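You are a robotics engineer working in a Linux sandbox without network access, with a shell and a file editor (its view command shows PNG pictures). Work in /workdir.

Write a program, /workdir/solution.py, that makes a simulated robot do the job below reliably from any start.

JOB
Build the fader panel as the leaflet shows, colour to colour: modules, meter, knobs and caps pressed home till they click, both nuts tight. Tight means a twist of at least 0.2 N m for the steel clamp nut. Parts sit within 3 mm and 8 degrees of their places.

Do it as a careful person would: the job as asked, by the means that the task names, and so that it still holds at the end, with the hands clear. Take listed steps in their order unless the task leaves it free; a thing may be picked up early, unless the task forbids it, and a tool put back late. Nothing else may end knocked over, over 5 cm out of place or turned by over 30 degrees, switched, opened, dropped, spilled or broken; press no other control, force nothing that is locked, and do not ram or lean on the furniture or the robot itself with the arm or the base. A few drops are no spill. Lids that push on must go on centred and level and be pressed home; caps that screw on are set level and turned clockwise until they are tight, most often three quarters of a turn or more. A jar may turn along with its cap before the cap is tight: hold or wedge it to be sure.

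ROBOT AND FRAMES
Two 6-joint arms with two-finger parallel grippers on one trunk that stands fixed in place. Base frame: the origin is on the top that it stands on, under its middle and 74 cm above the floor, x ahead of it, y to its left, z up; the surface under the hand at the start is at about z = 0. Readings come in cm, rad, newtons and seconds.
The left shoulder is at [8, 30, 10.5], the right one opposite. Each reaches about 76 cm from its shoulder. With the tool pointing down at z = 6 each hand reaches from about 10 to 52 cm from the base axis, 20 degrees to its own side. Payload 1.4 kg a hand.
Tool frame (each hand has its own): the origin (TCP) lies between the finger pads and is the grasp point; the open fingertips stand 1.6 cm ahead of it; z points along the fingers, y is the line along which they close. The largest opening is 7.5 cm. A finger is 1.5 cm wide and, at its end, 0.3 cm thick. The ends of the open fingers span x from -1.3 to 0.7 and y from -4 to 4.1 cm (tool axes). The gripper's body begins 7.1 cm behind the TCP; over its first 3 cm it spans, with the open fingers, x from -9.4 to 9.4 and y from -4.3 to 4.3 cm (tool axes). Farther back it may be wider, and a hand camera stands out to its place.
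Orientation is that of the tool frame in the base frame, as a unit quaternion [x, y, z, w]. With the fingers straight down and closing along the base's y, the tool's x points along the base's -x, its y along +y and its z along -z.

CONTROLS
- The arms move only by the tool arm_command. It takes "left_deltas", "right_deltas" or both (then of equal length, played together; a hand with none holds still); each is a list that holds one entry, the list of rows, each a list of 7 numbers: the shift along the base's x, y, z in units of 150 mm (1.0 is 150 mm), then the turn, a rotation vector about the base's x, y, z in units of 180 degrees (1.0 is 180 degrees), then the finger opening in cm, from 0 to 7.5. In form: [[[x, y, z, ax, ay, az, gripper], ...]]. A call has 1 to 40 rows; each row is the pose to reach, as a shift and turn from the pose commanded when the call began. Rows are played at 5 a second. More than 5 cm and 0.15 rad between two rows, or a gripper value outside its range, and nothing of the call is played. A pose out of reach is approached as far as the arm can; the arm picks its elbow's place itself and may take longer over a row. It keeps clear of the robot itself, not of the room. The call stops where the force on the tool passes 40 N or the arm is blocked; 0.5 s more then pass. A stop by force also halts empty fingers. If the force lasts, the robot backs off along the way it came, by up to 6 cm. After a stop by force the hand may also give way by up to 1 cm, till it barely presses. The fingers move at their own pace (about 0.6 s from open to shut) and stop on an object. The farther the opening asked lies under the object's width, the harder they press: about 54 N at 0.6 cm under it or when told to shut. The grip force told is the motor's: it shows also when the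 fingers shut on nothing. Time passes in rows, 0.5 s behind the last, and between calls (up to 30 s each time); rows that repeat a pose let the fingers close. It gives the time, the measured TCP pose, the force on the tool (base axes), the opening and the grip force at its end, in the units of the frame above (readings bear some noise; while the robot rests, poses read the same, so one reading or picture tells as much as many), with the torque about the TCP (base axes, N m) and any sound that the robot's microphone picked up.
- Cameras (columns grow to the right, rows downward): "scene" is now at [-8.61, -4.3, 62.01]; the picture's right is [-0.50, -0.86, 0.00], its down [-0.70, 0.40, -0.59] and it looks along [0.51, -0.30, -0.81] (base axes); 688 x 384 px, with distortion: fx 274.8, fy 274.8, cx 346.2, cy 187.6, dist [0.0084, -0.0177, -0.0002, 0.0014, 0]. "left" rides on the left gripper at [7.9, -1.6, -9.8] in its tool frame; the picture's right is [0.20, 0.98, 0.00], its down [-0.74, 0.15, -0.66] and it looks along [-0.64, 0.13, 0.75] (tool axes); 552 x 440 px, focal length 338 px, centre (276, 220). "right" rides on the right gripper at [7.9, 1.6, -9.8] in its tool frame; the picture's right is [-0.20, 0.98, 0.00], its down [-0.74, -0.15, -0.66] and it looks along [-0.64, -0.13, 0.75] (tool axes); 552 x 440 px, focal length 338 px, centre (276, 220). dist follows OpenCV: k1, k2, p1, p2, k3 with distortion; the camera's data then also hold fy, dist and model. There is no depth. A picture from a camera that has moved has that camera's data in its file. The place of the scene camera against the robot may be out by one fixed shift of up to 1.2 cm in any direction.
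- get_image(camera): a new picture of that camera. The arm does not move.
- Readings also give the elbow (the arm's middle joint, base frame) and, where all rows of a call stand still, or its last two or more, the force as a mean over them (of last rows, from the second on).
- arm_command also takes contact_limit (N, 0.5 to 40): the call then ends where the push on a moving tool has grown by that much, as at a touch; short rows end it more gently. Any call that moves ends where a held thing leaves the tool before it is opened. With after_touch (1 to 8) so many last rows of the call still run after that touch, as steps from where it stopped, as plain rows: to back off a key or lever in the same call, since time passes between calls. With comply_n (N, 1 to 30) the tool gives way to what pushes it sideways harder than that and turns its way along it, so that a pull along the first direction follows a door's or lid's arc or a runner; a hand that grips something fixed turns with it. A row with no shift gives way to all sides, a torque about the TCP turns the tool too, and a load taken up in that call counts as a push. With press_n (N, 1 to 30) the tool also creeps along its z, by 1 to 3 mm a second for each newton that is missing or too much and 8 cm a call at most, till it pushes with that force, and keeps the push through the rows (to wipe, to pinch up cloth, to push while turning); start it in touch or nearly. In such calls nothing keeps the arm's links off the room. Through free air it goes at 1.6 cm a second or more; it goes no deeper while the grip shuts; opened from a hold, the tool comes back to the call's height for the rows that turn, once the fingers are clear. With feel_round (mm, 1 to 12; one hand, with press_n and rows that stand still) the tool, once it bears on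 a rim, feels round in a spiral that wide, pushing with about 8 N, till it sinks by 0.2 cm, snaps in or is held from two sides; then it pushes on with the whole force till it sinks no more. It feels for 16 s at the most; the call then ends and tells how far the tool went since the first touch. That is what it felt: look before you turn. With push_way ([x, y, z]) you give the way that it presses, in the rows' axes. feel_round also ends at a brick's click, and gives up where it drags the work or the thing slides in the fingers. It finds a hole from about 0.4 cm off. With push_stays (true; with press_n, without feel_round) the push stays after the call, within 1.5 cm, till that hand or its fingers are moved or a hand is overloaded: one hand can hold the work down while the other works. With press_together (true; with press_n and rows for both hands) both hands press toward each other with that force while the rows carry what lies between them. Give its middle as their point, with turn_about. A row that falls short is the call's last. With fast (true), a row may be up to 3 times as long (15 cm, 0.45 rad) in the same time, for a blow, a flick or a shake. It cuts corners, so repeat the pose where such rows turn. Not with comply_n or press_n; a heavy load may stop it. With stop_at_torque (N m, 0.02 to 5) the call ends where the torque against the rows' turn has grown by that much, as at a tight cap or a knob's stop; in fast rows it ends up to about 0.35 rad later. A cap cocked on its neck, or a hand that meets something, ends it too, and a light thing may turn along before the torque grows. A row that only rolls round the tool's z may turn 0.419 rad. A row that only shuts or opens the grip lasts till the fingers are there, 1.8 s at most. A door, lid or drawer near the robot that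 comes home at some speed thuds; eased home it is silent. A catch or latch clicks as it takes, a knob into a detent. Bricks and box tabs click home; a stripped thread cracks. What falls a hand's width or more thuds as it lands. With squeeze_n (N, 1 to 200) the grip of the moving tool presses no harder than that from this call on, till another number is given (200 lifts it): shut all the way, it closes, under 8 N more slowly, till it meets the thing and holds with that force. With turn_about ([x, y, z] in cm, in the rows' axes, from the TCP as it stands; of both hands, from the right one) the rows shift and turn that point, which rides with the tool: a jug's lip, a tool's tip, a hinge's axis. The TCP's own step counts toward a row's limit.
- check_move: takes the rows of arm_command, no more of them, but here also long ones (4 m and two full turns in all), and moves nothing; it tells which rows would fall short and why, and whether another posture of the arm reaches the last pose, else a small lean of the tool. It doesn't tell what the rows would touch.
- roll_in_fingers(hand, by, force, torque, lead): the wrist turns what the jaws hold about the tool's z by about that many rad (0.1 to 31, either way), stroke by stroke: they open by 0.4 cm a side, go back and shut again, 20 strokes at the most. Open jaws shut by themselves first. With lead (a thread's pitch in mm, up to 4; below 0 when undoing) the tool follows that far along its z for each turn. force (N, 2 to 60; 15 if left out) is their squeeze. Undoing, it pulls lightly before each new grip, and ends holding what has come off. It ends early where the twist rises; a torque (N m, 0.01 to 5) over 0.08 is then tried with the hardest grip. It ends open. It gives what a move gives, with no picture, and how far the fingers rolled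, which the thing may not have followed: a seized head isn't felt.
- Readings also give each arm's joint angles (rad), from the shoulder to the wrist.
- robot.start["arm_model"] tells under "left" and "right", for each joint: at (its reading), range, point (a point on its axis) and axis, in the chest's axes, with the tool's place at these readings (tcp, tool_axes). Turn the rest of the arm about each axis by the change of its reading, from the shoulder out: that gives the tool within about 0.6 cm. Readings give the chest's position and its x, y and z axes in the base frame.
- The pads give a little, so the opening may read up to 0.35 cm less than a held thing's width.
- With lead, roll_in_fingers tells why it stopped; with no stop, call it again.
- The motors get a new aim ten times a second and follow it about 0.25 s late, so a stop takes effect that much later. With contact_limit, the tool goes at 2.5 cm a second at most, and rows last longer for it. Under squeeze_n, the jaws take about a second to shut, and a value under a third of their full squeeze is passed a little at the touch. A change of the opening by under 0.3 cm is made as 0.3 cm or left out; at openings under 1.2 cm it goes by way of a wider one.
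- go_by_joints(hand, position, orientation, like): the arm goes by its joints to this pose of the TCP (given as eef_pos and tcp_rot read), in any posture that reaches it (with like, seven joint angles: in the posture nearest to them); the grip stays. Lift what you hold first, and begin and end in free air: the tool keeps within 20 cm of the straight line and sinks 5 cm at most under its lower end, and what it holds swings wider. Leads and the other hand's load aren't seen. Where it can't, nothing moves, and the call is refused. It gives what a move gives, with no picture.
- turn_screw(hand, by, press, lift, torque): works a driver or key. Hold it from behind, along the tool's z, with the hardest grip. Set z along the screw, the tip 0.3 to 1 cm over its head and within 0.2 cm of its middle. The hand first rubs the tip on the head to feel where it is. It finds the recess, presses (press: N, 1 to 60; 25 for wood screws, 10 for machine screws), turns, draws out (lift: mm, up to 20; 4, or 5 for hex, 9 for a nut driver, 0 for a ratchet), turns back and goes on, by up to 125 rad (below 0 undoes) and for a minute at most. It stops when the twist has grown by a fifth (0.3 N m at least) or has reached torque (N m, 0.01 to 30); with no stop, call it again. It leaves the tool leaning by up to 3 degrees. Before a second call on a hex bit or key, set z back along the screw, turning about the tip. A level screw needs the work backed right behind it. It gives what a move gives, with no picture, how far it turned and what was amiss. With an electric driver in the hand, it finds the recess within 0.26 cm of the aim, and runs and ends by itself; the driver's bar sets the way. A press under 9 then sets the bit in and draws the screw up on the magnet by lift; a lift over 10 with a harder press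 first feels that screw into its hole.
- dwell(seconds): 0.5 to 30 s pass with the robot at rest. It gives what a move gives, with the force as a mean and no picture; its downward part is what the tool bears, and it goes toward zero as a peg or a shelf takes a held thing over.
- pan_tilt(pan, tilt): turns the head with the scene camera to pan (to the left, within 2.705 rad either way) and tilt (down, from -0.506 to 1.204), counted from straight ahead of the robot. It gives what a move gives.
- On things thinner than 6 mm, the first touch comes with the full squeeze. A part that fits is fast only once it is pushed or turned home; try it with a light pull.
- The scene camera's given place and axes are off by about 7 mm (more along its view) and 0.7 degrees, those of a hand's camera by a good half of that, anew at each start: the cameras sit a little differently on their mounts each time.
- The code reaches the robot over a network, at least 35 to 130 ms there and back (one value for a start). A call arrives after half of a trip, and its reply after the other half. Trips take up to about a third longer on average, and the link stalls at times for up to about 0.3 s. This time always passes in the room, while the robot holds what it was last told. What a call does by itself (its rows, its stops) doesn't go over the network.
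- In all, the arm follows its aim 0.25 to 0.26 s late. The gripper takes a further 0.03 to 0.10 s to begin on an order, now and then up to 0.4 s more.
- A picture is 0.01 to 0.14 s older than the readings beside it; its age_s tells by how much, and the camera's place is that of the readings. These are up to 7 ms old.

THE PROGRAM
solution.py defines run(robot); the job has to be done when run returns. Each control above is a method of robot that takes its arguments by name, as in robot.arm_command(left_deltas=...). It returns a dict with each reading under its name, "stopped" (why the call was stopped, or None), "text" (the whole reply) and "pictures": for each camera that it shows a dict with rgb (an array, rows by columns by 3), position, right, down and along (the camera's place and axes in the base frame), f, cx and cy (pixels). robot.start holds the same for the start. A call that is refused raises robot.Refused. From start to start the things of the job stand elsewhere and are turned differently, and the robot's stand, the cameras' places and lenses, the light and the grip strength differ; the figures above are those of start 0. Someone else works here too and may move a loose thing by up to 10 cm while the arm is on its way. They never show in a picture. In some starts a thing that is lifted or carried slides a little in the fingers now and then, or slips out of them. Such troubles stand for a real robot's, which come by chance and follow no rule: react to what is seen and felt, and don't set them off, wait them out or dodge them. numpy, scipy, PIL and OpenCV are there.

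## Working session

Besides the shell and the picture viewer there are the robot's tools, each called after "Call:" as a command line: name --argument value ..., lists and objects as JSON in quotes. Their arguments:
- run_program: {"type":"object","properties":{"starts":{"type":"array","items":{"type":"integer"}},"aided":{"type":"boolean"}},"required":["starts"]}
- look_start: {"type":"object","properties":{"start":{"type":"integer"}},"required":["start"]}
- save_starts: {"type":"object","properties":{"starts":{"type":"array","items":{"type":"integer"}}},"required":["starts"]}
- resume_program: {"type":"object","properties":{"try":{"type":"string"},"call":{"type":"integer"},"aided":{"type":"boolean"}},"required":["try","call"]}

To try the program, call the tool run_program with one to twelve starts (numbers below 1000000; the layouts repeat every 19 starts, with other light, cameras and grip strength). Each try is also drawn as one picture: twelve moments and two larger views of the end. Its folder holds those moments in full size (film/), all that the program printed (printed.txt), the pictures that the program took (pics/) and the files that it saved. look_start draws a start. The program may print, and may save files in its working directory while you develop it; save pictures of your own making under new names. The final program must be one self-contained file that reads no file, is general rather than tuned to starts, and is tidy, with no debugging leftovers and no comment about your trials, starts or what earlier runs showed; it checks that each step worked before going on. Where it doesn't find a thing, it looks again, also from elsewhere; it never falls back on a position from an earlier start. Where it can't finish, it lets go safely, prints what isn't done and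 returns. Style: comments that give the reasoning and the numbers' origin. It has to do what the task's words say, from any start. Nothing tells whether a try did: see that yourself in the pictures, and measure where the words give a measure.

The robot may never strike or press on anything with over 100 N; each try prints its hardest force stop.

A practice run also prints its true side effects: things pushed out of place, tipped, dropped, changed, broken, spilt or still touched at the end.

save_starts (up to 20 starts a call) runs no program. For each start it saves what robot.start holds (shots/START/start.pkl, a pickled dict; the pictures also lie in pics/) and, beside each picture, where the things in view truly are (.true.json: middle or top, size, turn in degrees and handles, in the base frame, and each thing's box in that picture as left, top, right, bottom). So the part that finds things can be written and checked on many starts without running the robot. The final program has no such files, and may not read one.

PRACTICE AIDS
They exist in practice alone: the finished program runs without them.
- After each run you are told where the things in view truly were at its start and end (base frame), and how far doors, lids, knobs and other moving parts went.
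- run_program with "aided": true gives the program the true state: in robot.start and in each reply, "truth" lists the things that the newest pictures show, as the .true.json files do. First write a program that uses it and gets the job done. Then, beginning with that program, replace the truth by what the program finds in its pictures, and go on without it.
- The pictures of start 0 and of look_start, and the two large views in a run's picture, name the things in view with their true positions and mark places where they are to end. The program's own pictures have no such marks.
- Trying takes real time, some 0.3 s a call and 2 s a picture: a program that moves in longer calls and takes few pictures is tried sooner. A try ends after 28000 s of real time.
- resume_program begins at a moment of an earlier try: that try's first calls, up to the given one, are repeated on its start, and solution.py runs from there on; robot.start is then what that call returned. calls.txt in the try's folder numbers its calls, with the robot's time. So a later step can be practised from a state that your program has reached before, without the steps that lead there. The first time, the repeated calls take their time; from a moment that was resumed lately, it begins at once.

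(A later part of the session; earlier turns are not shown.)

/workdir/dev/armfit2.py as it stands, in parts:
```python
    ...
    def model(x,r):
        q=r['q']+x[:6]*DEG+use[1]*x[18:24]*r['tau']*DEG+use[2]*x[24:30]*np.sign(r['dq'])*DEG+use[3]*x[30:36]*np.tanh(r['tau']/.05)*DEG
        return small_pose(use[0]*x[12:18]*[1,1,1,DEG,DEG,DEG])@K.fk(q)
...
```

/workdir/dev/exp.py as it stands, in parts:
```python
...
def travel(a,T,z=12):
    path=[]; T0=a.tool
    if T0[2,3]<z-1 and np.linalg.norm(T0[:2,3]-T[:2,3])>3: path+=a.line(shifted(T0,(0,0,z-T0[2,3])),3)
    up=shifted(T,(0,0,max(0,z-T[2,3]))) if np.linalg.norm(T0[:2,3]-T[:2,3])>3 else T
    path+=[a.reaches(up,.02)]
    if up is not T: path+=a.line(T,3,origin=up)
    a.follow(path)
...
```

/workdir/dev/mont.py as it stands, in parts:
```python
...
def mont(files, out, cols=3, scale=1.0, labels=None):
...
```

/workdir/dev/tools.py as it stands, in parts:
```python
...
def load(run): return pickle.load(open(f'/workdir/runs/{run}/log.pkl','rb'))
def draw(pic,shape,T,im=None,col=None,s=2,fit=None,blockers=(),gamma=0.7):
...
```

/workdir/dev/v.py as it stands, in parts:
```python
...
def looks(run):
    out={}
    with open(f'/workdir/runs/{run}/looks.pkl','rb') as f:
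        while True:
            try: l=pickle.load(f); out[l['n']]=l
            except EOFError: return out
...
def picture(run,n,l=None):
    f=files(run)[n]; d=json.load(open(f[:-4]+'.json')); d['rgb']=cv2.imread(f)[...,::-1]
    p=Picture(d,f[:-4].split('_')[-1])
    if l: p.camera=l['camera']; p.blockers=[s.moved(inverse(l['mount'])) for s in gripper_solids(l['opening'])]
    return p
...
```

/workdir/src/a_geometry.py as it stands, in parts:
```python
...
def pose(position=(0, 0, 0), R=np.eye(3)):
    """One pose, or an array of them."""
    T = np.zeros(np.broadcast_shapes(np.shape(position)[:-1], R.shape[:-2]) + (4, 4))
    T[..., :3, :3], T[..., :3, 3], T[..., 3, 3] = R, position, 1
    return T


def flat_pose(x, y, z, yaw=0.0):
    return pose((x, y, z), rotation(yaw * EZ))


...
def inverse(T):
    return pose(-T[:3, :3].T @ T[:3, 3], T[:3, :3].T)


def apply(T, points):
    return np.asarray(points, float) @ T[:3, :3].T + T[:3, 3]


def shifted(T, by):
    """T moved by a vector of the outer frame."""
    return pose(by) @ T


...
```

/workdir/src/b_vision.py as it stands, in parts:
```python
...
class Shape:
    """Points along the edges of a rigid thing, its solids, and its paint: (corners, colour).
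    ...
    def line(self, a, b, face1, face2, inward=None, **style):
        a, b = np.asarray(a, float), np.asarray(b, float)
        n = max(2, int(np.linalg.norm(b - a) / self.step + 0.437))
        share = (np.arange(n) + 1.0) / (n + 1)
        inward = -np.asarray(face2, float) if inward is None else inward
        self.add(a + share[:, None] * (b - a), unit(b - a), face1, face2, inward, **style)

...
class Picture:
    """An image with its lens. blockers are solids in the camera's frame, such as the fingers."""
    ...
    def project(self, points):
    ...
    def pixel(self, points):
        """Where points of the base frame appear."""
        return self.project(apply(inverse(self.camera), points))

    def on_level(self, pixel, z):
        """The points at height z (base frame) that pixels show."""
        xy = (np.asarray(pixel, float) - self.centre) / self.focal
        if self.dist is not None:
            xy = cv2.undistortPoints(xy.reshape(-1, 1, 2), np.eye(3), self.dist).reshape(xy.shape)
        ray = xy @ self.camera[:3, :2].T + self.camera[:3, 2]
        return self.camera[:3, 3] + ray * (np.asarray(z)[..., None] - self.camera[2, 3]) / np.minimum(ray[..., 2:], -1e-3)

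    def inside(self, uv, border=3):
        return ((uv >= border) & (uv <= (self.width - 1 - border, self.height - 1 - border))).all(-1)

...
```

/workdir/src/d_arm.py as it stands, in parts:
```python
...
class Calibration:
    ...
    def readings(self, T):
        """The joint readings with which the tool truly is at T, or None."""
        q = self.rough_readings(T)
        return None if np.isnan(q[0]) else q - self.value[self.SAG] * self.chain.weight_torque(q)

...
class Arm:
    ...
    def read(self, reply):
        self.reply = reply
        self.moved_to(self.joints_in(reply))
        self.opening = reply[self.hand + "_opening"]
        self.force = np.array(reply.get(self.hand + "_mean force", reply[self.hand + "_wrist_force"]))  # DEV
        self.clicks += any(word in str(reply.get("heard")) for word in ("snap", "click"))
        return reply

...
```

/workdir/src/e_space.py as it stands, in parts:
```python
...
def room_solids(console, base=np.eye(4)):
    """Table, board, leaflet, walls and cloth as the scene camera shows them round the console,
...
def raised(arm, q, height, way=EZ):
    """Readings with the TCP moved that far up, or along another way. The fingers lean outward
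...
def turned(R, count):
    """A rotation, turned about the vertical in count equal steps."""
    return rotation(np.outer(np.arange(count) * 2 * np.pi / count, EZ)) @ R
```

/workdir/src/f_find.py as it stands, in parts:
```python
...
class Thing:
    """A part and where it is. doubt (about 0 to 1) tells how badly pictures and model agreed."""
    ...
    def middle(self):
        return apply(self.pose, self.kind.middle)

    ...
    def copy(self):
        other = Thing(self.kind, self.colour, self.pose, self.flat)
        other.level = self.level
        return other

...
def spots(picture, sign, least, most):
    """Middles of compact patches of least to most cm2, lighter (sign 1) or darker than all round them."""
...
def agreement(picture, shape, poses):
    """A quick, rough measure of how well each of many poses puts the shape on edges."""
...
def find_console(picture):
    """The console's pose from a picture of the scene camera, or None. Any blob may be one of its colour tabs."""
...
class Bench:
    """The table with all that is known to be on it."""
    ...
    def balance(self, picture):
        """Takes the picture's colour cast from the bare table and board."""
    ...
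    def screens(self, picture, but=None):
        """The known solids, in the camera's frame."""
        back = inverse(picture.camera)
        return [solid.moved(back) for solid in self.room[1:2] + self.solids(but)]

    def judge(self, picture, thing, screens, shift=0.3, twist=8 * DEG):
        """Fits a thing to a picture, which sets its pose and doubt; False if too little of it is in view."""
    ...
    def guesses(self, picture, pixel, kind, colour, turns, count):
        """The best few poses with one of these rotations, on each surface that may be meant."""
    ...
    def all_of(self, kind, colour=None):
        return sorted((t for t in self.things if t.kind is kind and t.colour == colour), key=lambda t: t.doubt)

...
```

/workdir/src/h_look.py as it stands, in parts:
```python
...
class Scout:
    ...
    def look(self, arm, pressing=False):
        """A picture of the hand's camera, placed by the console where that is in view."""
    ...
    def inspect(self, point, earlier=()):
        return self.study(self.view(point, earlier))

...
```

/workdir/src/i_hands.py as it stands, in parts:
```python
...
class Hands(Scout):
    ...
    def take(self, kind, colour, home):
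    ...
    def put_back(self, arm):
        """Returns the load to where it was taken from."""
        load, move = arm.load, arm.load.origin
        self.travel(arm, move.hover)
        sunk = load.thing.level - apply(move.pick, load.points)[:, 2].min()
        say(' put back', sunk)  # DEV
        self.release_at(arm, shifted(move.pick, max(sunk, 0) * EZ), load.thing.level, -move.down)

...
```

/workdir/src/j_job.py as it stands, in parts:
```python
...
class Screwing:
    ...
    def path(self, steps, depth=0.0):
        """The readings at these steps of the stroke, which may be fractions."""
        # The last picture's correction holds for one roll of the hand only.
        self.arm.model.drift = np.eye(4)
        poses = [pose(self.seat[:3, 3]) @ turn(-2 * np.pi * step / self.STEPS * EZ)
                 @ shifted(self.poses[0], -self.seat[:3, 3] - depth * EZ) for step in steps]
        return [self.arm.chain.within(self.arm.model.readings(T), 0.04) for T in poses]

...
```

```bash
cd /workdir && cat dev/x_j4.py; cat dev/t_id.py | head -50; cat dev/tools.py | head -40; cat dev/mont.py
cat > /tmp/ed.py <<'E'
def sub(path, old, new, count=1):
    t=open(path).read()
    assert t.count(old)>=1, ('missing', old[:60])
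    assert count!=1 or t.count(old)==1, ('several', old[:60])
    open(path,'w').write(t.replace(old,new))
def between(path, a, b, new):
    t=open(path).read()
    assert t.count(a)==1, ('a', t.count(a), a[:60])
    i=t.index(a); j=t.index(b,i+len(a)) if b else len(t)
    open(path,'w').write(t[:i]+new+t[j:])
E
cp /tmp/ed.py dev/ed.py; cp -r src dev/src_037
cat > dev/x_nut.py <<'E'
from j_job import *
def experiment(job):
    point=np.array([55.5,-34.5,0.6]); views=[]
    for k in range(6):
        p=job.inspect(point, views); views.append(p)
        say('view', p.camera[:3,3], [(str(t),t.middle,t.pose[2,2].round(2),round(t.doubt,2)) for t in job.bench.all_of(NUT)])
    home=job.bench.console @ flat_pose(STUD_X,-STUD_Y,NUT.seat)
    arm=job.take(NUT,None,home)
    job.travel(arm, raised(arm, arm.model.readings(shifted(home,4*EZ) @ inverse(arm.load.hold)), 1.6))
    job.look(arm)
    job.put_back(arm)
E
echo "037_start24 452 x_nut" > dev/resume.txt
```

```text
from j_job import *
def experiment(job):
    arm=job.arms[1]; R=job.robot
    np.set_printoptions(precision=3)
    job.travel(arm,np.array([0.729,0.9,0.5,1.25,1.468,0.5]),3.2)
    def go(q,pic=False):
        q=np.array(q); low=q.copy(); low[3]=1.2
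        arm.follow([low]); arm.follow([q]); arm.rest()
        say('go',np.array(q),'->',arm.q,arm.reply['right_wrist_force'],arm.reply['right_wrist_torque'],arm.tool[:3,3],'wrist',arm.chain.frames(arm.q)[2][3])
    for j1 in (1.1,0.9,0.73,0.4,0.0,-0.4,-0.8):
        go([j1,0.85,0.55,1.49,1.468,0.5])
    for j2,j3 in ((0.7,0.8),(0.5,1.1),(0.3,1.4),(0.6,0.6),(0.3,0.9)):
        go([0.73,j2,j3,1.49,1.468,0.5])
    for j5 in (1.75,1.25):
        go([0.73,0.85,0.55,1.49,j5,0.5])
    go([0.73,0.85,0.55,1.49,1.468,0.5])
    for p,t in ((0.0,0.3),(-0.6,0.3),(0.0,0.0)):
        R.pan_tilt(pan=p,tilt=t); R.get_image(camera='scene')
from data import *
from f_find import *
from mont import mont
from tools import draw
import collections
rows=[];bad=[];lab=[];last=None;tt=0
for r,i,pic,l,D in pictures(tags=('survey','close')):
    if l['tag'].startswith('close') and i%2: continue
    if r!=last: B=Bench(D['W']); last=r
    B.things=[Thing(MODULE,t['name'].split()[0],flat_pose(*t['centre'][:2],1,(t['yaw']+90)*DEG)) for t in D['things'] if 'channel' in t['name']]
    B.balance(pic); scr=B.screens(pic)
    for c in COLOURS:
        for centre,area,hull in patches(pic,c):
            p=pic.on_level(centre,1.3); ts=[t for t in l['truth']+D['things'] if t['name'].split()[0]==c and t['name'].split()[-1] in('knob','cap','keycap') and np.linalg.norm(pic.pixel(np.array(t['centre']))-centre)<338*1./np.linalg.norm(p-pic.camera[:3,3])]
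            if not ts: continue
            t=ts[0]; rim=centre+(hull-centre)*1.0+3*unit(hull-centre)
            if not pic.shows(pic.on_level(rim,2.5),B.solids()).all(): continue
            t0=time.time(); F=B.identify(pic,centre,CAPS,c,scr); tt+=time.time()-t0
            d=np.linalg.norm(p-pic.camera[:3,3])
            if not F: print('none',r,i,t['name']); continue
            f=F[0]; tilt=np.degrees(np.arccos(np.clip(f.pose[2,2],-1,1))); ok=t['name'].endswith(f.kind.name) and abs(tilt-t['tilt'])<15
            second=next((g.doubt for g in F if g.kind is not f.kind or abs(g.pose[2,2]-f.pose[2,2])>.5 or g.pose[:3,2]@f.pose[:3,2]<.5),9)
            rows.append((t['tilt']>5,ok,d,f.doubt,second,np.linalg.norm(f.middle-t['centre'])))
            if not ok or f.doubt>.4 or (t['tilt']>5 and len(sys.argv)>1):
                im=draw(pic,f.shape,inverse(pic.camera)@f.pose,s=4); u,v=(centre*4).astype(int); h=int(338/d*2.0*4)
                im=cv2.copyMakeBorder(im,h,h,h,h,0)[v:v+2*h,u:u+2*h]; bad.append(cv2.resize(cv2.rotate(im,cv2.ROTATE_180),(200,200),interpolation=cv2.INTER_AREA)); lab.append(f"{r[9:]}:{i} {'ok' if ok else 'X'} {f.kind.name[:3]}{tilt:.0f}/{t['tilt']} {f.doubt:.2f}")
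R=np.array(rows); print(len(R),'time each',tt/len(R))
for ly in (0,1):
    for lo,hi in ((0,22),(22,32),(32,45),(45,99)):
        x=R[(R[:,0]==ly)&(R[:,2]>lo)&(R[:,2]<=hi)]
        if len(x): print('lying',ly,lo,hi,'n',len(x),'ok',int(x[:,1].sum()),'doubt ok',np.percentile(x[x[:,1]>0,3],[10,50,90,100]) if x[:,1].any() else '','doubt wrong',x[x[:,1]==0,3],'err',np.percentile(x[:,5],[50,90,100]))
if bad: mont(bad[:40],'/workdir/view/a.png',8,1,lab)
import sys; sys.path[:0]=['/workdir/src','/workdir/dev']
from b_vision import *
import pickle
np.set_printoptions(precision=3,suppress=True,linewidth=170)
def load(run): return pickle.load(open(f'/workdir/runs/{run}/log.pkl','rb'))
def draw(pic,shape,T,im=None,col=None,s=2,fit=None,blockers=(),gamma=0.7):
    if im is None: im=cv2.resize(((pic.soft[...,::-1]/255)**gamma*255).astype(np.uint8),None,fx=s,fy=s,interpolation=cv2.INTER_CUBIC)
    e=Edges(pic,shape,T,blockers)
    if len(e)==0: return im
    off,st=e.match(pic,0.8)
    for uv,o,k in zip(e.uv,off,st):
        c=col or ((0,255,0) if k>.5 and abs(o)<1 else (0,0,255))
        cv2.circle(im,tuple(np.rint(((uv+.5)*s-.5)*16).astype(int)),20,c,-1,cv2.LINE_AA,4)
    return im
def bundle(build,P,free,obs,rounds=4,prior=0.3,verbose=True):
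    """obs: dicts pic,T,T0,cov,arg. build(P,arg)->Shape"""
    P=dict(P); P0=dict(P)
    for it in range(rounds):
        H=np.eye(len(free))/prior**2; g=np.array([P0[k]-P[k] for k in free])/prior**2; cache={}; sup=[]; back=[]; rs=[]
        for o in obs:
            a=o.get('arg')
            if a not in cache:
                sh=build(P,a); D=[]
                for k in free:
                    s2=build({**P,k:P[k]+1e-5},a); D.append(((s2.point-sh.point)/1e-5,(np.abs(s2.radius)-np.abs(sh.radius))/1e-5))
                cache[a]=(sh,np.array([d[0] for d in D]),np.array([d[1] for d in D]))
            sh,D,Dr=cache[a]
            f=Fit(o['pic'],sh,o['T0'],o['cov'],start=o.get('T'),search=o.get('T') is None,blockers=o.get('blockers',())); o['T']=f.T; o['fit']=f
            if f.count<10 or f.support<o.get('min',.35): continue
            sup.append(f.support)
            e=Edges(o['pic'],sh,f.T,o.get('blockers',())); dbt=2.5 if it<rounds-3 else 1.2 if it<rounds-1 else .8
            off,st=e.match(o['pic'],dbt); w=e.weight*st/(1+(off/dbt)**2)**2/.35**2; rs+=list(off[st>.6])
            Jd=np.einsum('knc,nc->nk',D[:,e.index]@f.T[:3,:3].T,e.motion[:,:3])-(Dr[:,e.index]*e.outline*338/e.point[:,2]).T
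            S=root(o['cov']); J=e.motion@S; z=np.linalg.solve(S,six_of(f.T@inverse(o['T0'])))
            A=J.T@(w[:,None]*J)+np.eye(6); B=J.T@(w[:,None]*Jd); b=J.T@(w*off)-z
            H+=Jd.T@(w[:,None]*Jd)-B.T@np.linalg.solve(A,B); g+=Jd.T@(w*off)-B.T@np.linalg.solve(A,b)
        d=np.linalg.solve(H,g)
        for k,v in zip(free,d): P[k]+=v
        if verbose: print(it,'used',len(sup),'support',np.mean(sup).round(3),'med|off|',np.median(np.abs(rs)).round(3),'max step',np.abs(d).max().round(3))
    sd=np.sqrt(np.diag(np.linalg.inv(H)))
import sys, cv2, numpy as np
def mont(files, out, cols=3, scale=1.0, labels=None):
    ims=[cv2.imread(f) if isinstance(f,str) else f for f in files]
    h=max(i.shape[0] for i in ims); w=max(i.shape[1] for i in ims)
    rows=(len(ims)+cols-1)//cols
    M=np.zeros((rows*h,cols*w,3),np.uint8)
    for k,i in enumerate(ims):
        i=i.copy()
        lab = labels[k] if labels else (files[k][-28:] if isinstance(files[k],str) else '')
        cv2.putText(i,str(lab),(3,13),0,0.45,(0,255,255),1)
        M[(k//cols)*h:(k//cols)*h+i.shape[0],(k%cols)*w:(k%cols)*w+i.shape[1]]=i
    if scale!=1: M=cv2.resize(M,None,fx=scale,fy=scale,interpolation=cv2.INTER_CUBIC if scale>1 else cv2.INTER_AREA)
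    cv2.imwrite(out,M)
if __name__=='__main__':
    mont(sys.argv[4:],sys.argv[1],int(sys.argv[2]),float(sys.argv[3]))
```

Call:
resume_program --try "037_start24" --call 452

```text
start 24: the program ran to its end; ended at 755 s after 53 calls; force stops 0; side effects: none; picture: runs/040_start24/film.png
truly, at the start (base frame, cm): module clamp bar middle [46.5, -3.5, 2.3], turned -90.0 degrees; red channel module middle [29.5, -26.5, 3.1], turned -90.0 degrees; red gain knob middle [14.9, -23.2, 0.9], turned 130.0 degrees; red fader cap middle [13.0, 10.6, 0.7], turned -169.0 degrees; red square keycap middle [43.5, 39.8, 0.6], turned -150.0 degrees; yellow channel module middle [34.4, -39.7, 3.1], turned -22.0 degrees; yellow gain knob middle [40.6, 15.5, 1.9], turned -87.0 degrees; yellow fader cap middle [42.9, -13.5, 1.7], turned -160.0 degrees; yellow square keycap middle [42.2, -47.7, 1.0], turned -111.0 degrees; blue channel module middle [29.5, 21.5, 3.1], turned -90.0 degrees; blue gain knob middle [14.4, -19.4, 0.9], turned -130.0 degrees; blue fader cap middle [46.9, -30.8, 1.7], turned 34.0 degrees; blue square keycap middle [40.6, 21.8, 1.6], turned -75.0 degrees; green channel module middle [29.5, 13.5, 3.1], turned -90.0 degrees; green gain knob middle [41.6, 35.2, 0.9], turned -103.0 degrees; green fader cap middle [52.4, -45.6, 0.7], turned -151.0 degrees
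truly, at the end (base frame, cm): module clamp bar middle [38.3, -3.4, 5.2], turned -90.0 degrees; red channel module middle [30.0, 2.8, 4.1], turned -90.0 degrees; red gain knob middle [14.9, -23.2, 0.9], turned 130.0 degrees; red fader cap middle [13.0, 10.6, 0.7], turned -169.0 degrees; red square keycap middle [43.5, 39.8, 0.6], turned -150.0 degrees; yellow channel module middle [30.0, -1.4, 4.1], turned -90.0 degrees; yellow gain knob middle [40.6, 15.5, 1.9], turned -87.0 degrees; yellow fader cap middle [42.9, -13.5, 1.7], turned -160.0 degrees; yellow square keycap middle [42.2, -47.7, 1.0], turned -111.0 degrees; blue channel module middle [30.0, -5.6, 4.1], turned -90.0 degrees; blue gain knob middle [14.4, -19.4, 0.9], turned -130.0 degrees; blue fader cap middle [46.9, -30.8, 1.7], turned 34.0 degrees; blue square keycap middle [40.6, 21.8, 1.6], turned -74.0 degrees; green channel module middle [30.0, -9.8, 4.1], turned -90.0 degrees; green gain knob middle [41.6, 35.2, 0.9], turned -103.0 degrees; green fader cap middle [52.4, -45.6, 0.7], turned -151.0 degrees
UNDONE ['nut', 'red knob', 'yellow knob', 'blue knob', 'green knob', 'red fader cap', 'yellow fader cap', 'blue fader cap', 'green fader cap', 'red keycap', 'yellow keycap', 'blue keycap', 'green keycap', 'tightening the nuts']
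```

```bash
cd /workdir; cat runs/040_start24/dev.txt | cut -c1-220; grep get_image runs/040_start24/calls.txt | tail -12; ls runs/040_start24/pics | tail -30
```

```text
457 659s    look right free 0.0 0
457 659s view [ 40.59 -44.74  16.47] [('nut', array([36.99,  6.68,  6.53]), 1.0, 0.27), ('nut', array([ 55.54, -34.79,   0.65]), 1.0, 0.31)]
460 666s    look right free 0.0 0
460 666s view [ 39.49 -18.36  16.37] [('nut', array([36.99,  6.68,  6.53]), 1.0, 0.27)]
463 673s    look right free 0.0 0
463 673s view [ 38.8  -37.79  17.28] [('nut', array([36.99,  6.68,  6.53]), 1.0, 0.27), ('nut', array([ 55.4 , -34.69,   0.65]), 1.0, 0.29)]
466 679s    look right free 0.0 0
466 679s view [ 39.62 -44.55  15.74] [('nut', array([36.99,  6.68,  6.53]), 1.0, 0.27), ('nut', array([ 55.5 , -34.91,   0.65]), 1.0, 0.33)]
469 686s    look right free 0.0 0
469 686s view [ 37.12 -20.6   14.4 ] [('nut', array([36.99,  6.68,  6.53]), 1.0, 0.27)]
472 691s    look right free 0.0 0
472 691s view [ 37.04 -15.36  14.56] [('nut', array([36.99,  6.68,  6.53]), 1.0, 0.27)]
472 691s  inspect [ 55.25 -34.36   0.65]
475 697s    look right free 0.0 0
475 697s  inspect [ 55.34 -34.48   0.65]
478 702s    look right free 0.0 0
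478 702s  inspect [ 49.14 -41.8    1.  ]
481 708s    look right free 0.0 0
481 708s  plan nut [ 55.22 -34.97   0.65] 1 0.32 True ('right', True, 1.5, 12, 4.12)
484 715s    look right free 0.0 0
484 715s  plan nut [ 55.61 -34.4    0.45] 0 0.31 True ('right', True, 3.4, 12, 4.12)
489 720s  at pick [-0.01  0.01 -0.02] [-2.1 -0.2 -1.1]
490 722s  gripped 2.3 2.52
492 723s    look right free 0.0 0 load 0.74 [-0.07  0.02  1.49] [-0.04 -0.32 -0.  ]
495 733s    look right 0.73 232 2.1 [-0.01  0.06 -0.03] [-0.02  0.02  0.17] load 0.42 [-0.07  0.01  1.44] [-0.03  0.72  0.01]
498 744s  put back 0.12759657646284062
503 748s    look right free 0.0 0
505 755s UNDONE ['nut', 'red knob', 'yellow knob', 'blue knob', 'green knob', 'red fader cap', 'yellow fader cap', 'blue fader cap', 'green fader cap', 'red keycap', 'yellow keycap', 'blue keycap', 'green keycap', 'tight
460 666.1 s get_image
463 673.1 s get_image
466 678.8 s get_image
469 685.8 s get_image
472 691.0 s get_image
475 697.0 s get_image
478 702.3 s get_image
481 708.6 s get_image
484 715.1 s get_image
492 723.3 s get_image
495 732.7 s get_image
503 748.5 s get_image
505_right.json
505_right.png
509_right.json
509_right.png
512_right.json
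512_right.png
515_right.json
515_right.png
518_right.json
518_right.png
521_right.json
521_right.png
524_right.json
524_right.png
528_right.json
528_right.png
531_right.json
531_right.png
534_right.json
534_right.png
542_right.json
542_right.png
545_right.json
545_right.png
554_right.json
554_right.png
```

```bash
cd /workdir && cat > dev/t_nut.py <<'E'
import sys; sys.path[:0]=['/workdir/dev','/workdir/src']
from v import *
run='040_start24'; L=looks(run); ims=[]; lab=[]
for n in sorted(L):
    l=L[n]; p=picture(run,n,l)
    pt=np.array([55.5,-34.5,.5]) if not l['load'] else apply(l['camera']@inverse(l['mount'])@l['load'][2],(0,0,.6))
    u,v=p.pixel(pt); d=np.linalg.norm(pt-p.camera[:3,3]); h=int(338/d*2.6)
    if not p.inside(np.array([u,v])): continue
    im=cv2.copyMakeBorder(p.rgb[...,::-1],h,h,h,h,0)[int(v):int(v)+2*h,int(u):int(u)+2*h]
    im=np.clip((im/max(120,np.percentile(im,99)))**.7*255,0,255).astype(np.uint8)
    ims.append(cv2.resize(cv2.rotate(im,cv2.ROTATE_180),(300,300),interpolation=cv2.INTER_CUBIC)); lab.append(f'{n} d{d:.0f}')
mont(ims,'/workdir/view/a.png',5,1,lab)
E
python3 dev/t_nut.py
```

```text
(no output)
```

View /workdir/view/a.png

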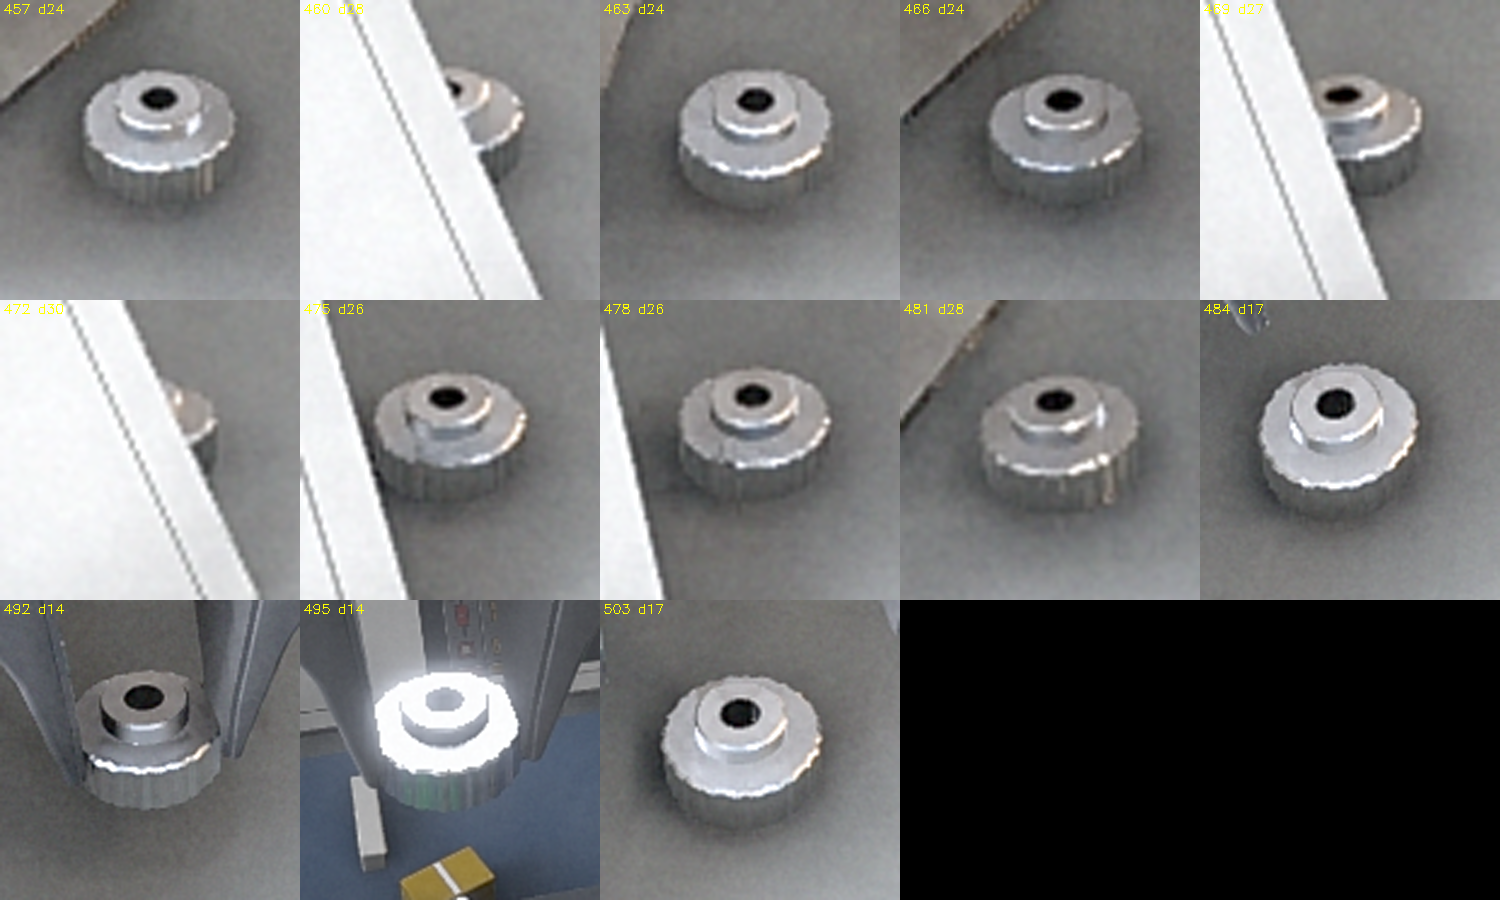

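```bash
cd /workdir && cat > dev/t_nut2.py <<'E'
import sys; sys.path[:0]=['/workdir/dev','/workdir/src']
from v import *
run='040_start24'; L=looks(run); ims=[]; lab=[]
for n in (460,469,472,478):
    l=L[n]; p=picture(run,n,l); im=p.rgb[...,::-1].copy()
    s=room_solids(l['console'])[2]
    c=s.corners
    for a,b in itertools.combinations(c,2):
        if (np.abs(a-b)>1e-1).sum()<=2:
            pts=a+np.linspace(0,1,60)[:,None]*(b-a); loc=apply(inverse(p.camera),pts); 
            for u,v in p.project(loc[loc[:,2]>2]): cv2.circle(im,(int(u),int(v)),1,(0,0,255),-1)
    u,v=p.pixel(np.array([55.5,-34.5,.5])); cv2.circle(im,(int(u),int(v)),3,(0,255,0),-1)
    ims.append(cv2.rotate(im,cv2.ROTATE_180)); lab.append(n)
print(l['console'])
mont(ims,'/workdir/view/a.png',2,1,lab)
E
python3 dev/t_nut2.py
```

```text
[[ 1.     0.009  0.    28.607]
 [-0.009  1.     0.    -2.944]
 [ 0.     0.     1.     0.   ]
 [ 0.     0.     0.     1.   ]]
```

View /workdir/view/a.png

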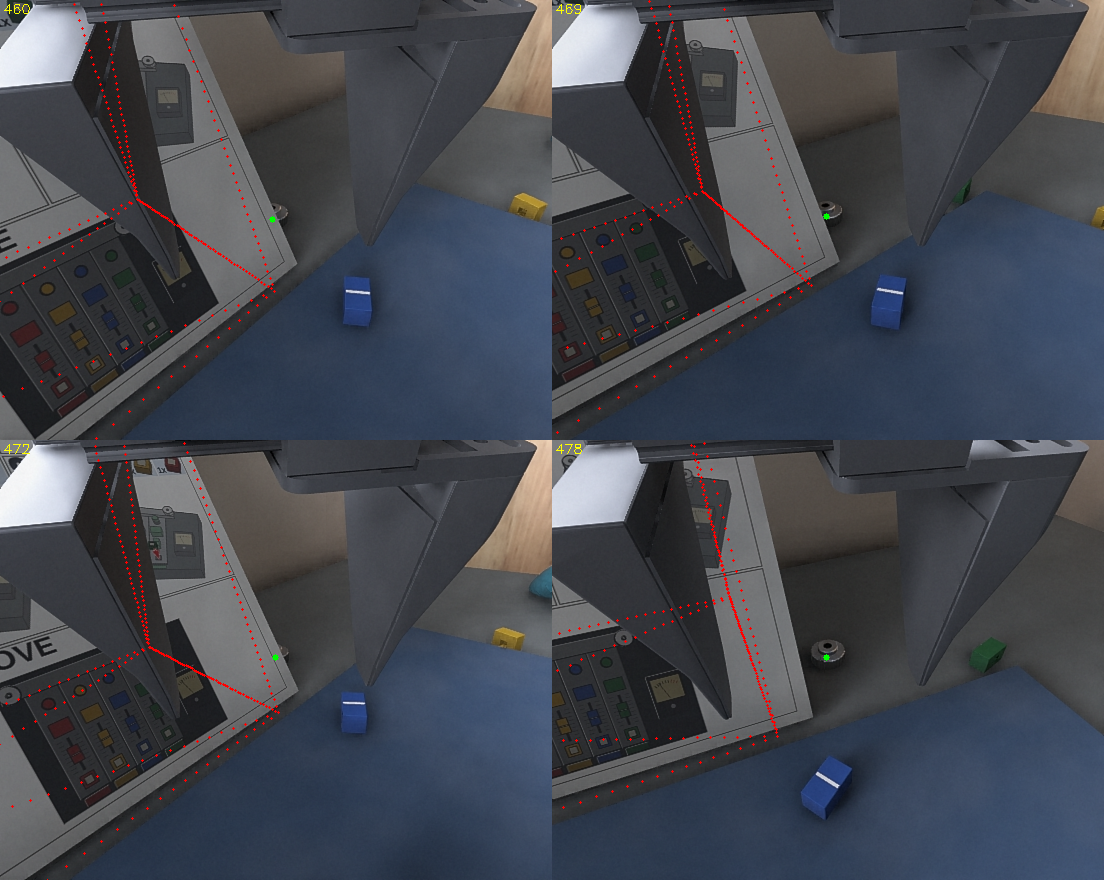

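```bash
cd /workdir && ls shots shots/3 shots/3/pics; cat > dev/t_leaf.py <<'E'
import sys; sys.path[:0]=['/workdir/dev','/workdir/src']
from v import *
run='040_start24'; L=looks(run)
for n,(u,v) in ((478,(260,276)),(460,(297,264)),(469,(287,262)),(472,(297,251))):
    l=L[n]; p=picture(run,n,l); print(apply(inverse(l['console']),p.on_level(np.array([551-u,439-v]),0)))
ims=[];lab=[]
for s in range(19):
    st=pickle.load(open(f'/workdir/shots/{s}/start.pkl','rb')); p=Picture(st['pictures']['scene']); C=find_console(p)
    im=cv2.resize(p.rgb[...,::-1],None,fx=2,fy=2,interpolation=cv2.INTER_CUBIC); c=room_solids(C)[2].corners
    loc=apply(inverse(C),c)
    for (a,la),(b,lb) in itertools.combinations(zip(c,loc),2):
        if la[0]<39 and lb[0]<39 and ((abs(la[1]-lb[1])<.1) or abs(la[2]-lb[2])<.1):
            for u,v in p.pixel(a+np.linspace(0,1,30)[:,None]*(b-a)): cv2.circle(im,(int(2*u),int(2*v)),1,(0,0,255),-1)
    u,v=(2*p.pixel(apply(C,(24,-3,8)))).astype(int); im=cv2.copyMakeBorder(im,130,130,180,180,0)[v:v+260,u:u+360]
    ims.append(im); lab.append(f'{s} {C[0,3]:.0f},{C[1,3]:.0f}')
mont(ims,'/workdir/view/a.png',4,1,lab)
E
python3 dev/t_leaf.py
```

```text
shots:
0
1
10
11
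12
13
14
15
16
17
18
2
3
4
5
6
7
8
9

shots/3:
pics
start.pkl

shots/3/pics:
000_left.json
000_left.png
000_left.true.json
000_right.json
000_right.png
000_right.true.json
000_scene.json
000_scene.png
000_scene.true.json
[ 22.581 -28.516   0.   ]
[ 22.445 -28.862   0.   ]
[ 22.473 -28.733   0.   ]
[ 22.553 -28.835   0.   ]
```

View /workdir/view/a.png

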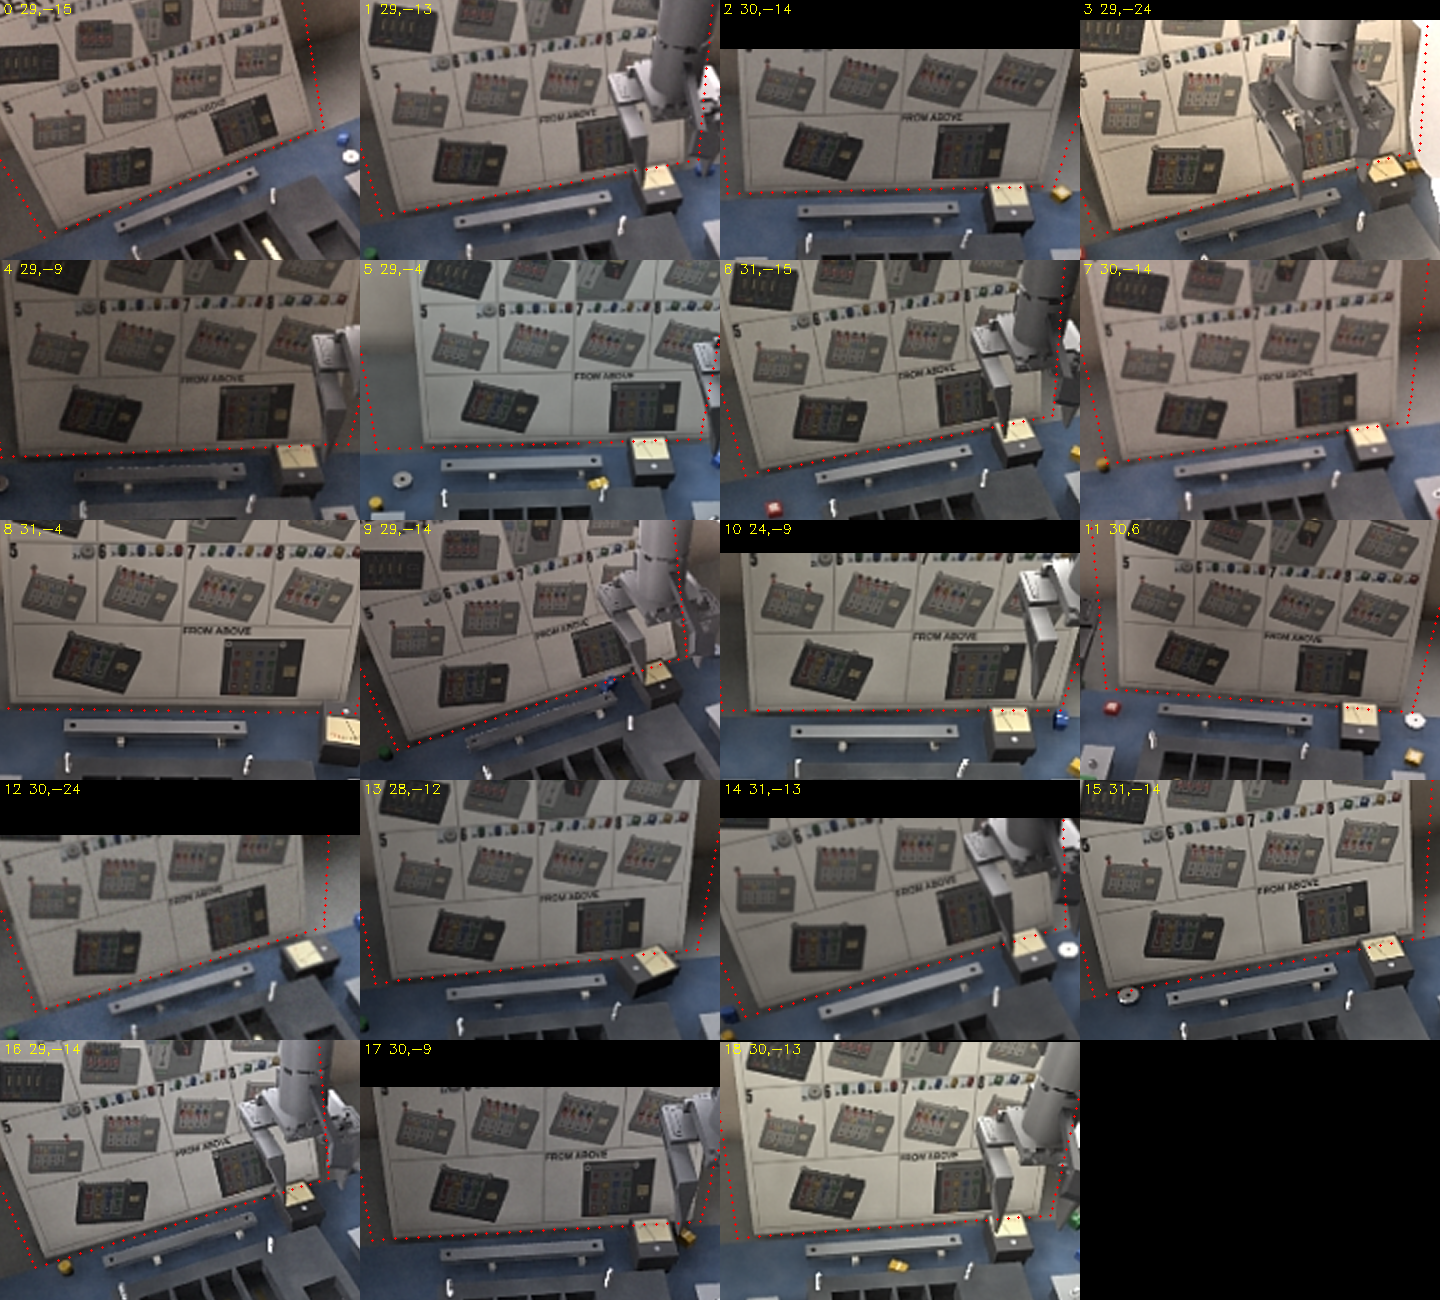

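```bash
cd /workdir
cat > dev/t_leaf2.py <<'E'
import sys; sys.path[:0]=['/workdir/dev','/workdir/src']
from v import *
def leaf(lean,half=21.4,x=22.5,h=27):
    s=Shape(0.7); up=np.array([np.sin(lean),0,np.cos(lean)]); front=np.cross(up,EY)
    front*=-np.sign(front[0])
    for side in (1,-1):
        a=np.array([x,side*half,0]); s.line(a+1.5*up,a+h*up,front,side*EY)
    return s
P=[]
for s in range(19):
    st=pickle.load(open(f'/workdir/shots/{s}/start.pkl','rb')); p=Picture(st['pictures']['scene']); P.append((p,find_console(p)))
shifts=np.arange(-15,9,.25)
for lean in (12,15,18,21,24,27):
  for half in (20.9,21.4,21.9):
    S=leaf(lean*DEG,half); out=[]
    for p,C in P:
        sc=agreement(p,S,C@pose(np.outer(shifts,EY))); k=np.argmax(sc); out.append((shifts[k],sc[k],sc[np.abs(shifts-shifts[k])>2].max()))
    out=np.array(out); print(lean,half,out[:,1].mean().round(2),out[:,2].mean().round(2),out[:,0])
E
python3 dev/t_leaf2.py
cat > dev/t_nut3.py <<'E'
import sys; sys.path[:0]=['/workdir/dev','/workdir/src']
from v import *
from data import pictures
run='040_start24'; L=looks(run); ims=[]; lab=[]
def both(B,p,pt,tag):
    scr=B.screens(p); out=[]
    pix=p.pixel(pt); dots=spots(p,-1,0.08,0.6); d=[c for c in dots if np.linalg.norm(c-pix)<14]
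    if not d: print(tag,'no dot'); return
    for turns in (turned(np.eye(3),1),turned(NUT.rests[2],1)):
        best=None
        for T in B.guesses(p,d[0],NUT,None,turns,1):
            t=Thing(NUT,None,T)
            if B.judge(p,t,scr,.2,5*DEG) and (best is None or t.doubt<best.doubt): best=t
        out.append(best)
    print(tag,round(np.linalg.norm(pt-p.camera[:3,3])),[t and (round(t.doubt,2),round(t.fit.support,2),t.fit.count,round(t.middle[2],2)) for t in out])
    return out
for n in (457,463,466,475,478,481,484,503):
    l=L[n]; p=picture(run,n,l); B=Bench(l['console']); B.balance(p)
    out=both(B,p,np.array([55.5,-34.6,1.2]),n)
    if out and out[1]:
        t=out[1]; im=draw(p,t.shape,inverse(p.camera)@t.pose,s=5); u,v=(5*p.pixel(t.middle)).astype(int); ims.append(cv2.rotate(im[v-150:v+150,u-150:u+150],cv2.ROTATE_180)); lab.append(n)
mont(ims,'/workdir/view/a.png',4,1,lab)
E
python3 dev/t_nut3.py; cat dev/data.py
```

```text
12 20.9 2.27 -0.45 [-3.25 -3.75 -3.25 -3.   -3.75 -8.   -3.25 -3.25 -3.25 -3.   -4.75 -2.25 -1.75 -3.75 -3.   -3.   -3.   -4.   -3.5 ]
12 21.4 1.83 -0.41 [-3.75 -4.   -3.75 -3.5  -4.   -8.5  -3.75 -3.75 -3.75 -3.75 -5.5  -1.5  -2.25 -4.25 -3.5  -3.5  -3.5  -4.5  -4.  ]
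12 21.9 1.9 -0.28 [ -4.25  -4.75  -4.25  -4.    -4.75  -9.25  -4.25  -4.25 -15.    -4.25  -5.75  -1.    -2.75  -4.75  -4.    -4.    -4.    -5.    -4.5 ]
15 20.9 2.52 -0.44 [-3.25 -3.75 -3.25 -3.25 -3.5  -8.   -3.   -3.25 -3.25 -3.   -4.5  -2.75 -1.75 -3.5  -3.   -2.75 -3.   -3.75 -3.25]
15 21.4 1.96 -0.37 [-3.75 -4.   -3.75 -3.5  -4.   -8.25 -3.75 -3.75 -3.75 -3.5  -5.25 -1.75 -2.25 -4.25 -3.5  -3.25 -3.5  -4.5  -3.75]
15 21.9 1.91 -0.31 [-4.25 -4.5  -4.25 -4.   -4.5  -9.   -4.25 -4.25 -4.25 -4.25 -5.75 -1.25 -2.75 -4.5  -4.   -4.   -4.   -5.   -4.25]
18 20.9 2.86 -0.57 [-3.   -3.5  -3.   -3.25 -3.5  -8.   -3.   -3.   -3.   -3.   -4.5  -3.   -1.75 -3.5  -3.   -2.75 -3.   -3.75 -3.25]
18 21.4 2.09 -0.35 [-3.75 -4.   -3.75 -3.5  -4.   -8.25 -3.75 -3.75 -3.5  -3.5  -5.   -2.   -2.25 -4.   -3.5  -3.25 -3.25 -4.5  -3.75]
18 21.9 1.92 -0.26 [-4.25 -4.5  -4.25 -4.   -4.5  -9.   -4.25 -4.25 -4.   -4.   -5.75 -1.5  -3.   -4.5  -4.   -3.75 -4.   -4.75 -4.25]
21 20.9 3.28 -0.71 [-3.   -3.5  -3.   -3.   -3.5  -7.75 -3.   -3.   -2.75 -3.   -4.5  -3.   -1.75 -3.25 -3.   -2.75 -2.75 -3.75 -3.25]
21 21.4 2.28 -0.32 [-3.5  -4.   -3.75 -3.5  -3.75 -8.25 -3.5  -3.75 -3.25 -3.25 -5.   -2.25 -2.5  -4.   -3.5  -3.   -3.25 -4.25 -3.75]
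21 21.9 1.94 -0.15 [-4.25 -4.5  -4.25 -4.   -4.5  -8.75 -4.25 -4.25 -4.   -4.   -5.75 -1.75 -3.   -4.5  -4.   -3.75 -3.75 -4.75 -4.25]
24 20.9 3.63 -0.8 [-3.   -3.5  -3.   -3.   -3.5  -7.75 -3.   -3.   -3.   -3.   -4.5  -3.   -1.75 -3.   -3.   -2.75 -2.75 -3.75 -3.25]
24 21.4 2.59 -0.44 [-3.5  -4.   -3.75 -3.75 -3.75 -8.25 -3.5  -3.5  -3.   -3.25 -5.   -2.75 -2.25 -2.   -3.25 -3.   -3.25 -4.25 -3.75]
24 21.9 1.99 -0.07 [-1.75 -4.5  -4.25 -4.   -4.25 -8.75 -4.25 -4.   -2.   -3.75 -5.5  -2.   -3.   -4.5  -3.75 -3.75 -3.75 -4.75 -4.25]
27 20.9 3.87 -0.8 [-3.   -3.25 -3.   -3.   -3.25 -7.5  -3.   -3.   -3.25 -2.75 -4.5  -3.   -2.   -3.   -3.   -3.   -2.75 -3.75 -3.25]
27 21.4 3.01 -0.64 [-3.25 -4.   -3.5  -3.75 -3.75 -8.25 -3.5  -3.5  -3.   -3.25 -5.   -3.   -2.25 -2.25 -3.25 -3.   -3.25 -4.   -3.5 ]
27 21.9 2.17 -0.21 [-2.   -4.25 -4.25 -4.   -4.25 -8.5  -4.   -1.75 -2.25 -3.75 -5.5  -2.25 -3.   -1.75 -3.75 -2.25 -3.5  -4.75 -4.25]
457 24 [(np.float64(0.31), 0.72, 85, np.float64(0.65)), (np.float64(0.74), 0.48, 108, np.float64(0.65))]
463 23 [(np.float64(0.29), 0.74, 84, np.float64(0.65)), (np.float64(0.75), 0.48, 106, np.float64(0.65))]
466 24 [(np.float64(0.33), 0.69, 84, np.float64(0.65)), (np.float64(0.71), 0.51, 107, np.float64(0.65))]
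475 25 [(np.float64(0.36), 0.68, 84, np.float64(0.65)), (np.float64(0.72), 0.49, 106, np.float64(0.65))]
478 25 [(np.float64(0.33), 0.7, 84, np.float64(0.65)), (np.float64(0.73), 0.48, 107, np.float64(0.65))]
481 28 [(np.float64(0.32), 0.72, 86, np.float64(0.65)), (np.float64(0.69), 0.53, 108, np.float64(0.65))]
484 17 [(np.float64(0.34), 0.71, 82, np.float64(0.44)), (np.float64(0.69), 0.55, 106, np.float64(0.55))]
503 16 [(np.float64(0.3), 0.73, 82, np.float64(0.51)), (np.float64(0.68), 0.57, 104, np.float64(0.56))]
import sys,glob,pickle; sys.path[:0]=['/workdir/dev','/workdir/src']
from e_space import *
np.set_printoptions(precision=2,suppress=True,linewidth=170)
def pictures(pattern='01[34]_*',tags=('survey',)):
    for r in sorted(glob.glob('/workdir/runs/'+pattern)):
        D=pickle.load(open(r+'/things.pkl','rb'))
        for i,l in enumerate(pickle.load(open(r+'/log.pkl','rb'))['log']):
            if not l['tag'].startswith(tags): continue
            pic=Picture(l['pic'],l['cam']); pic.camera=l['camera']
            pic.blockers=[s.moved(inverse(l['mount'])) for s in gripper_solids(l['read'][l['cam']+'_opening'])]
            yield r[14:],i,pic,l,D
```

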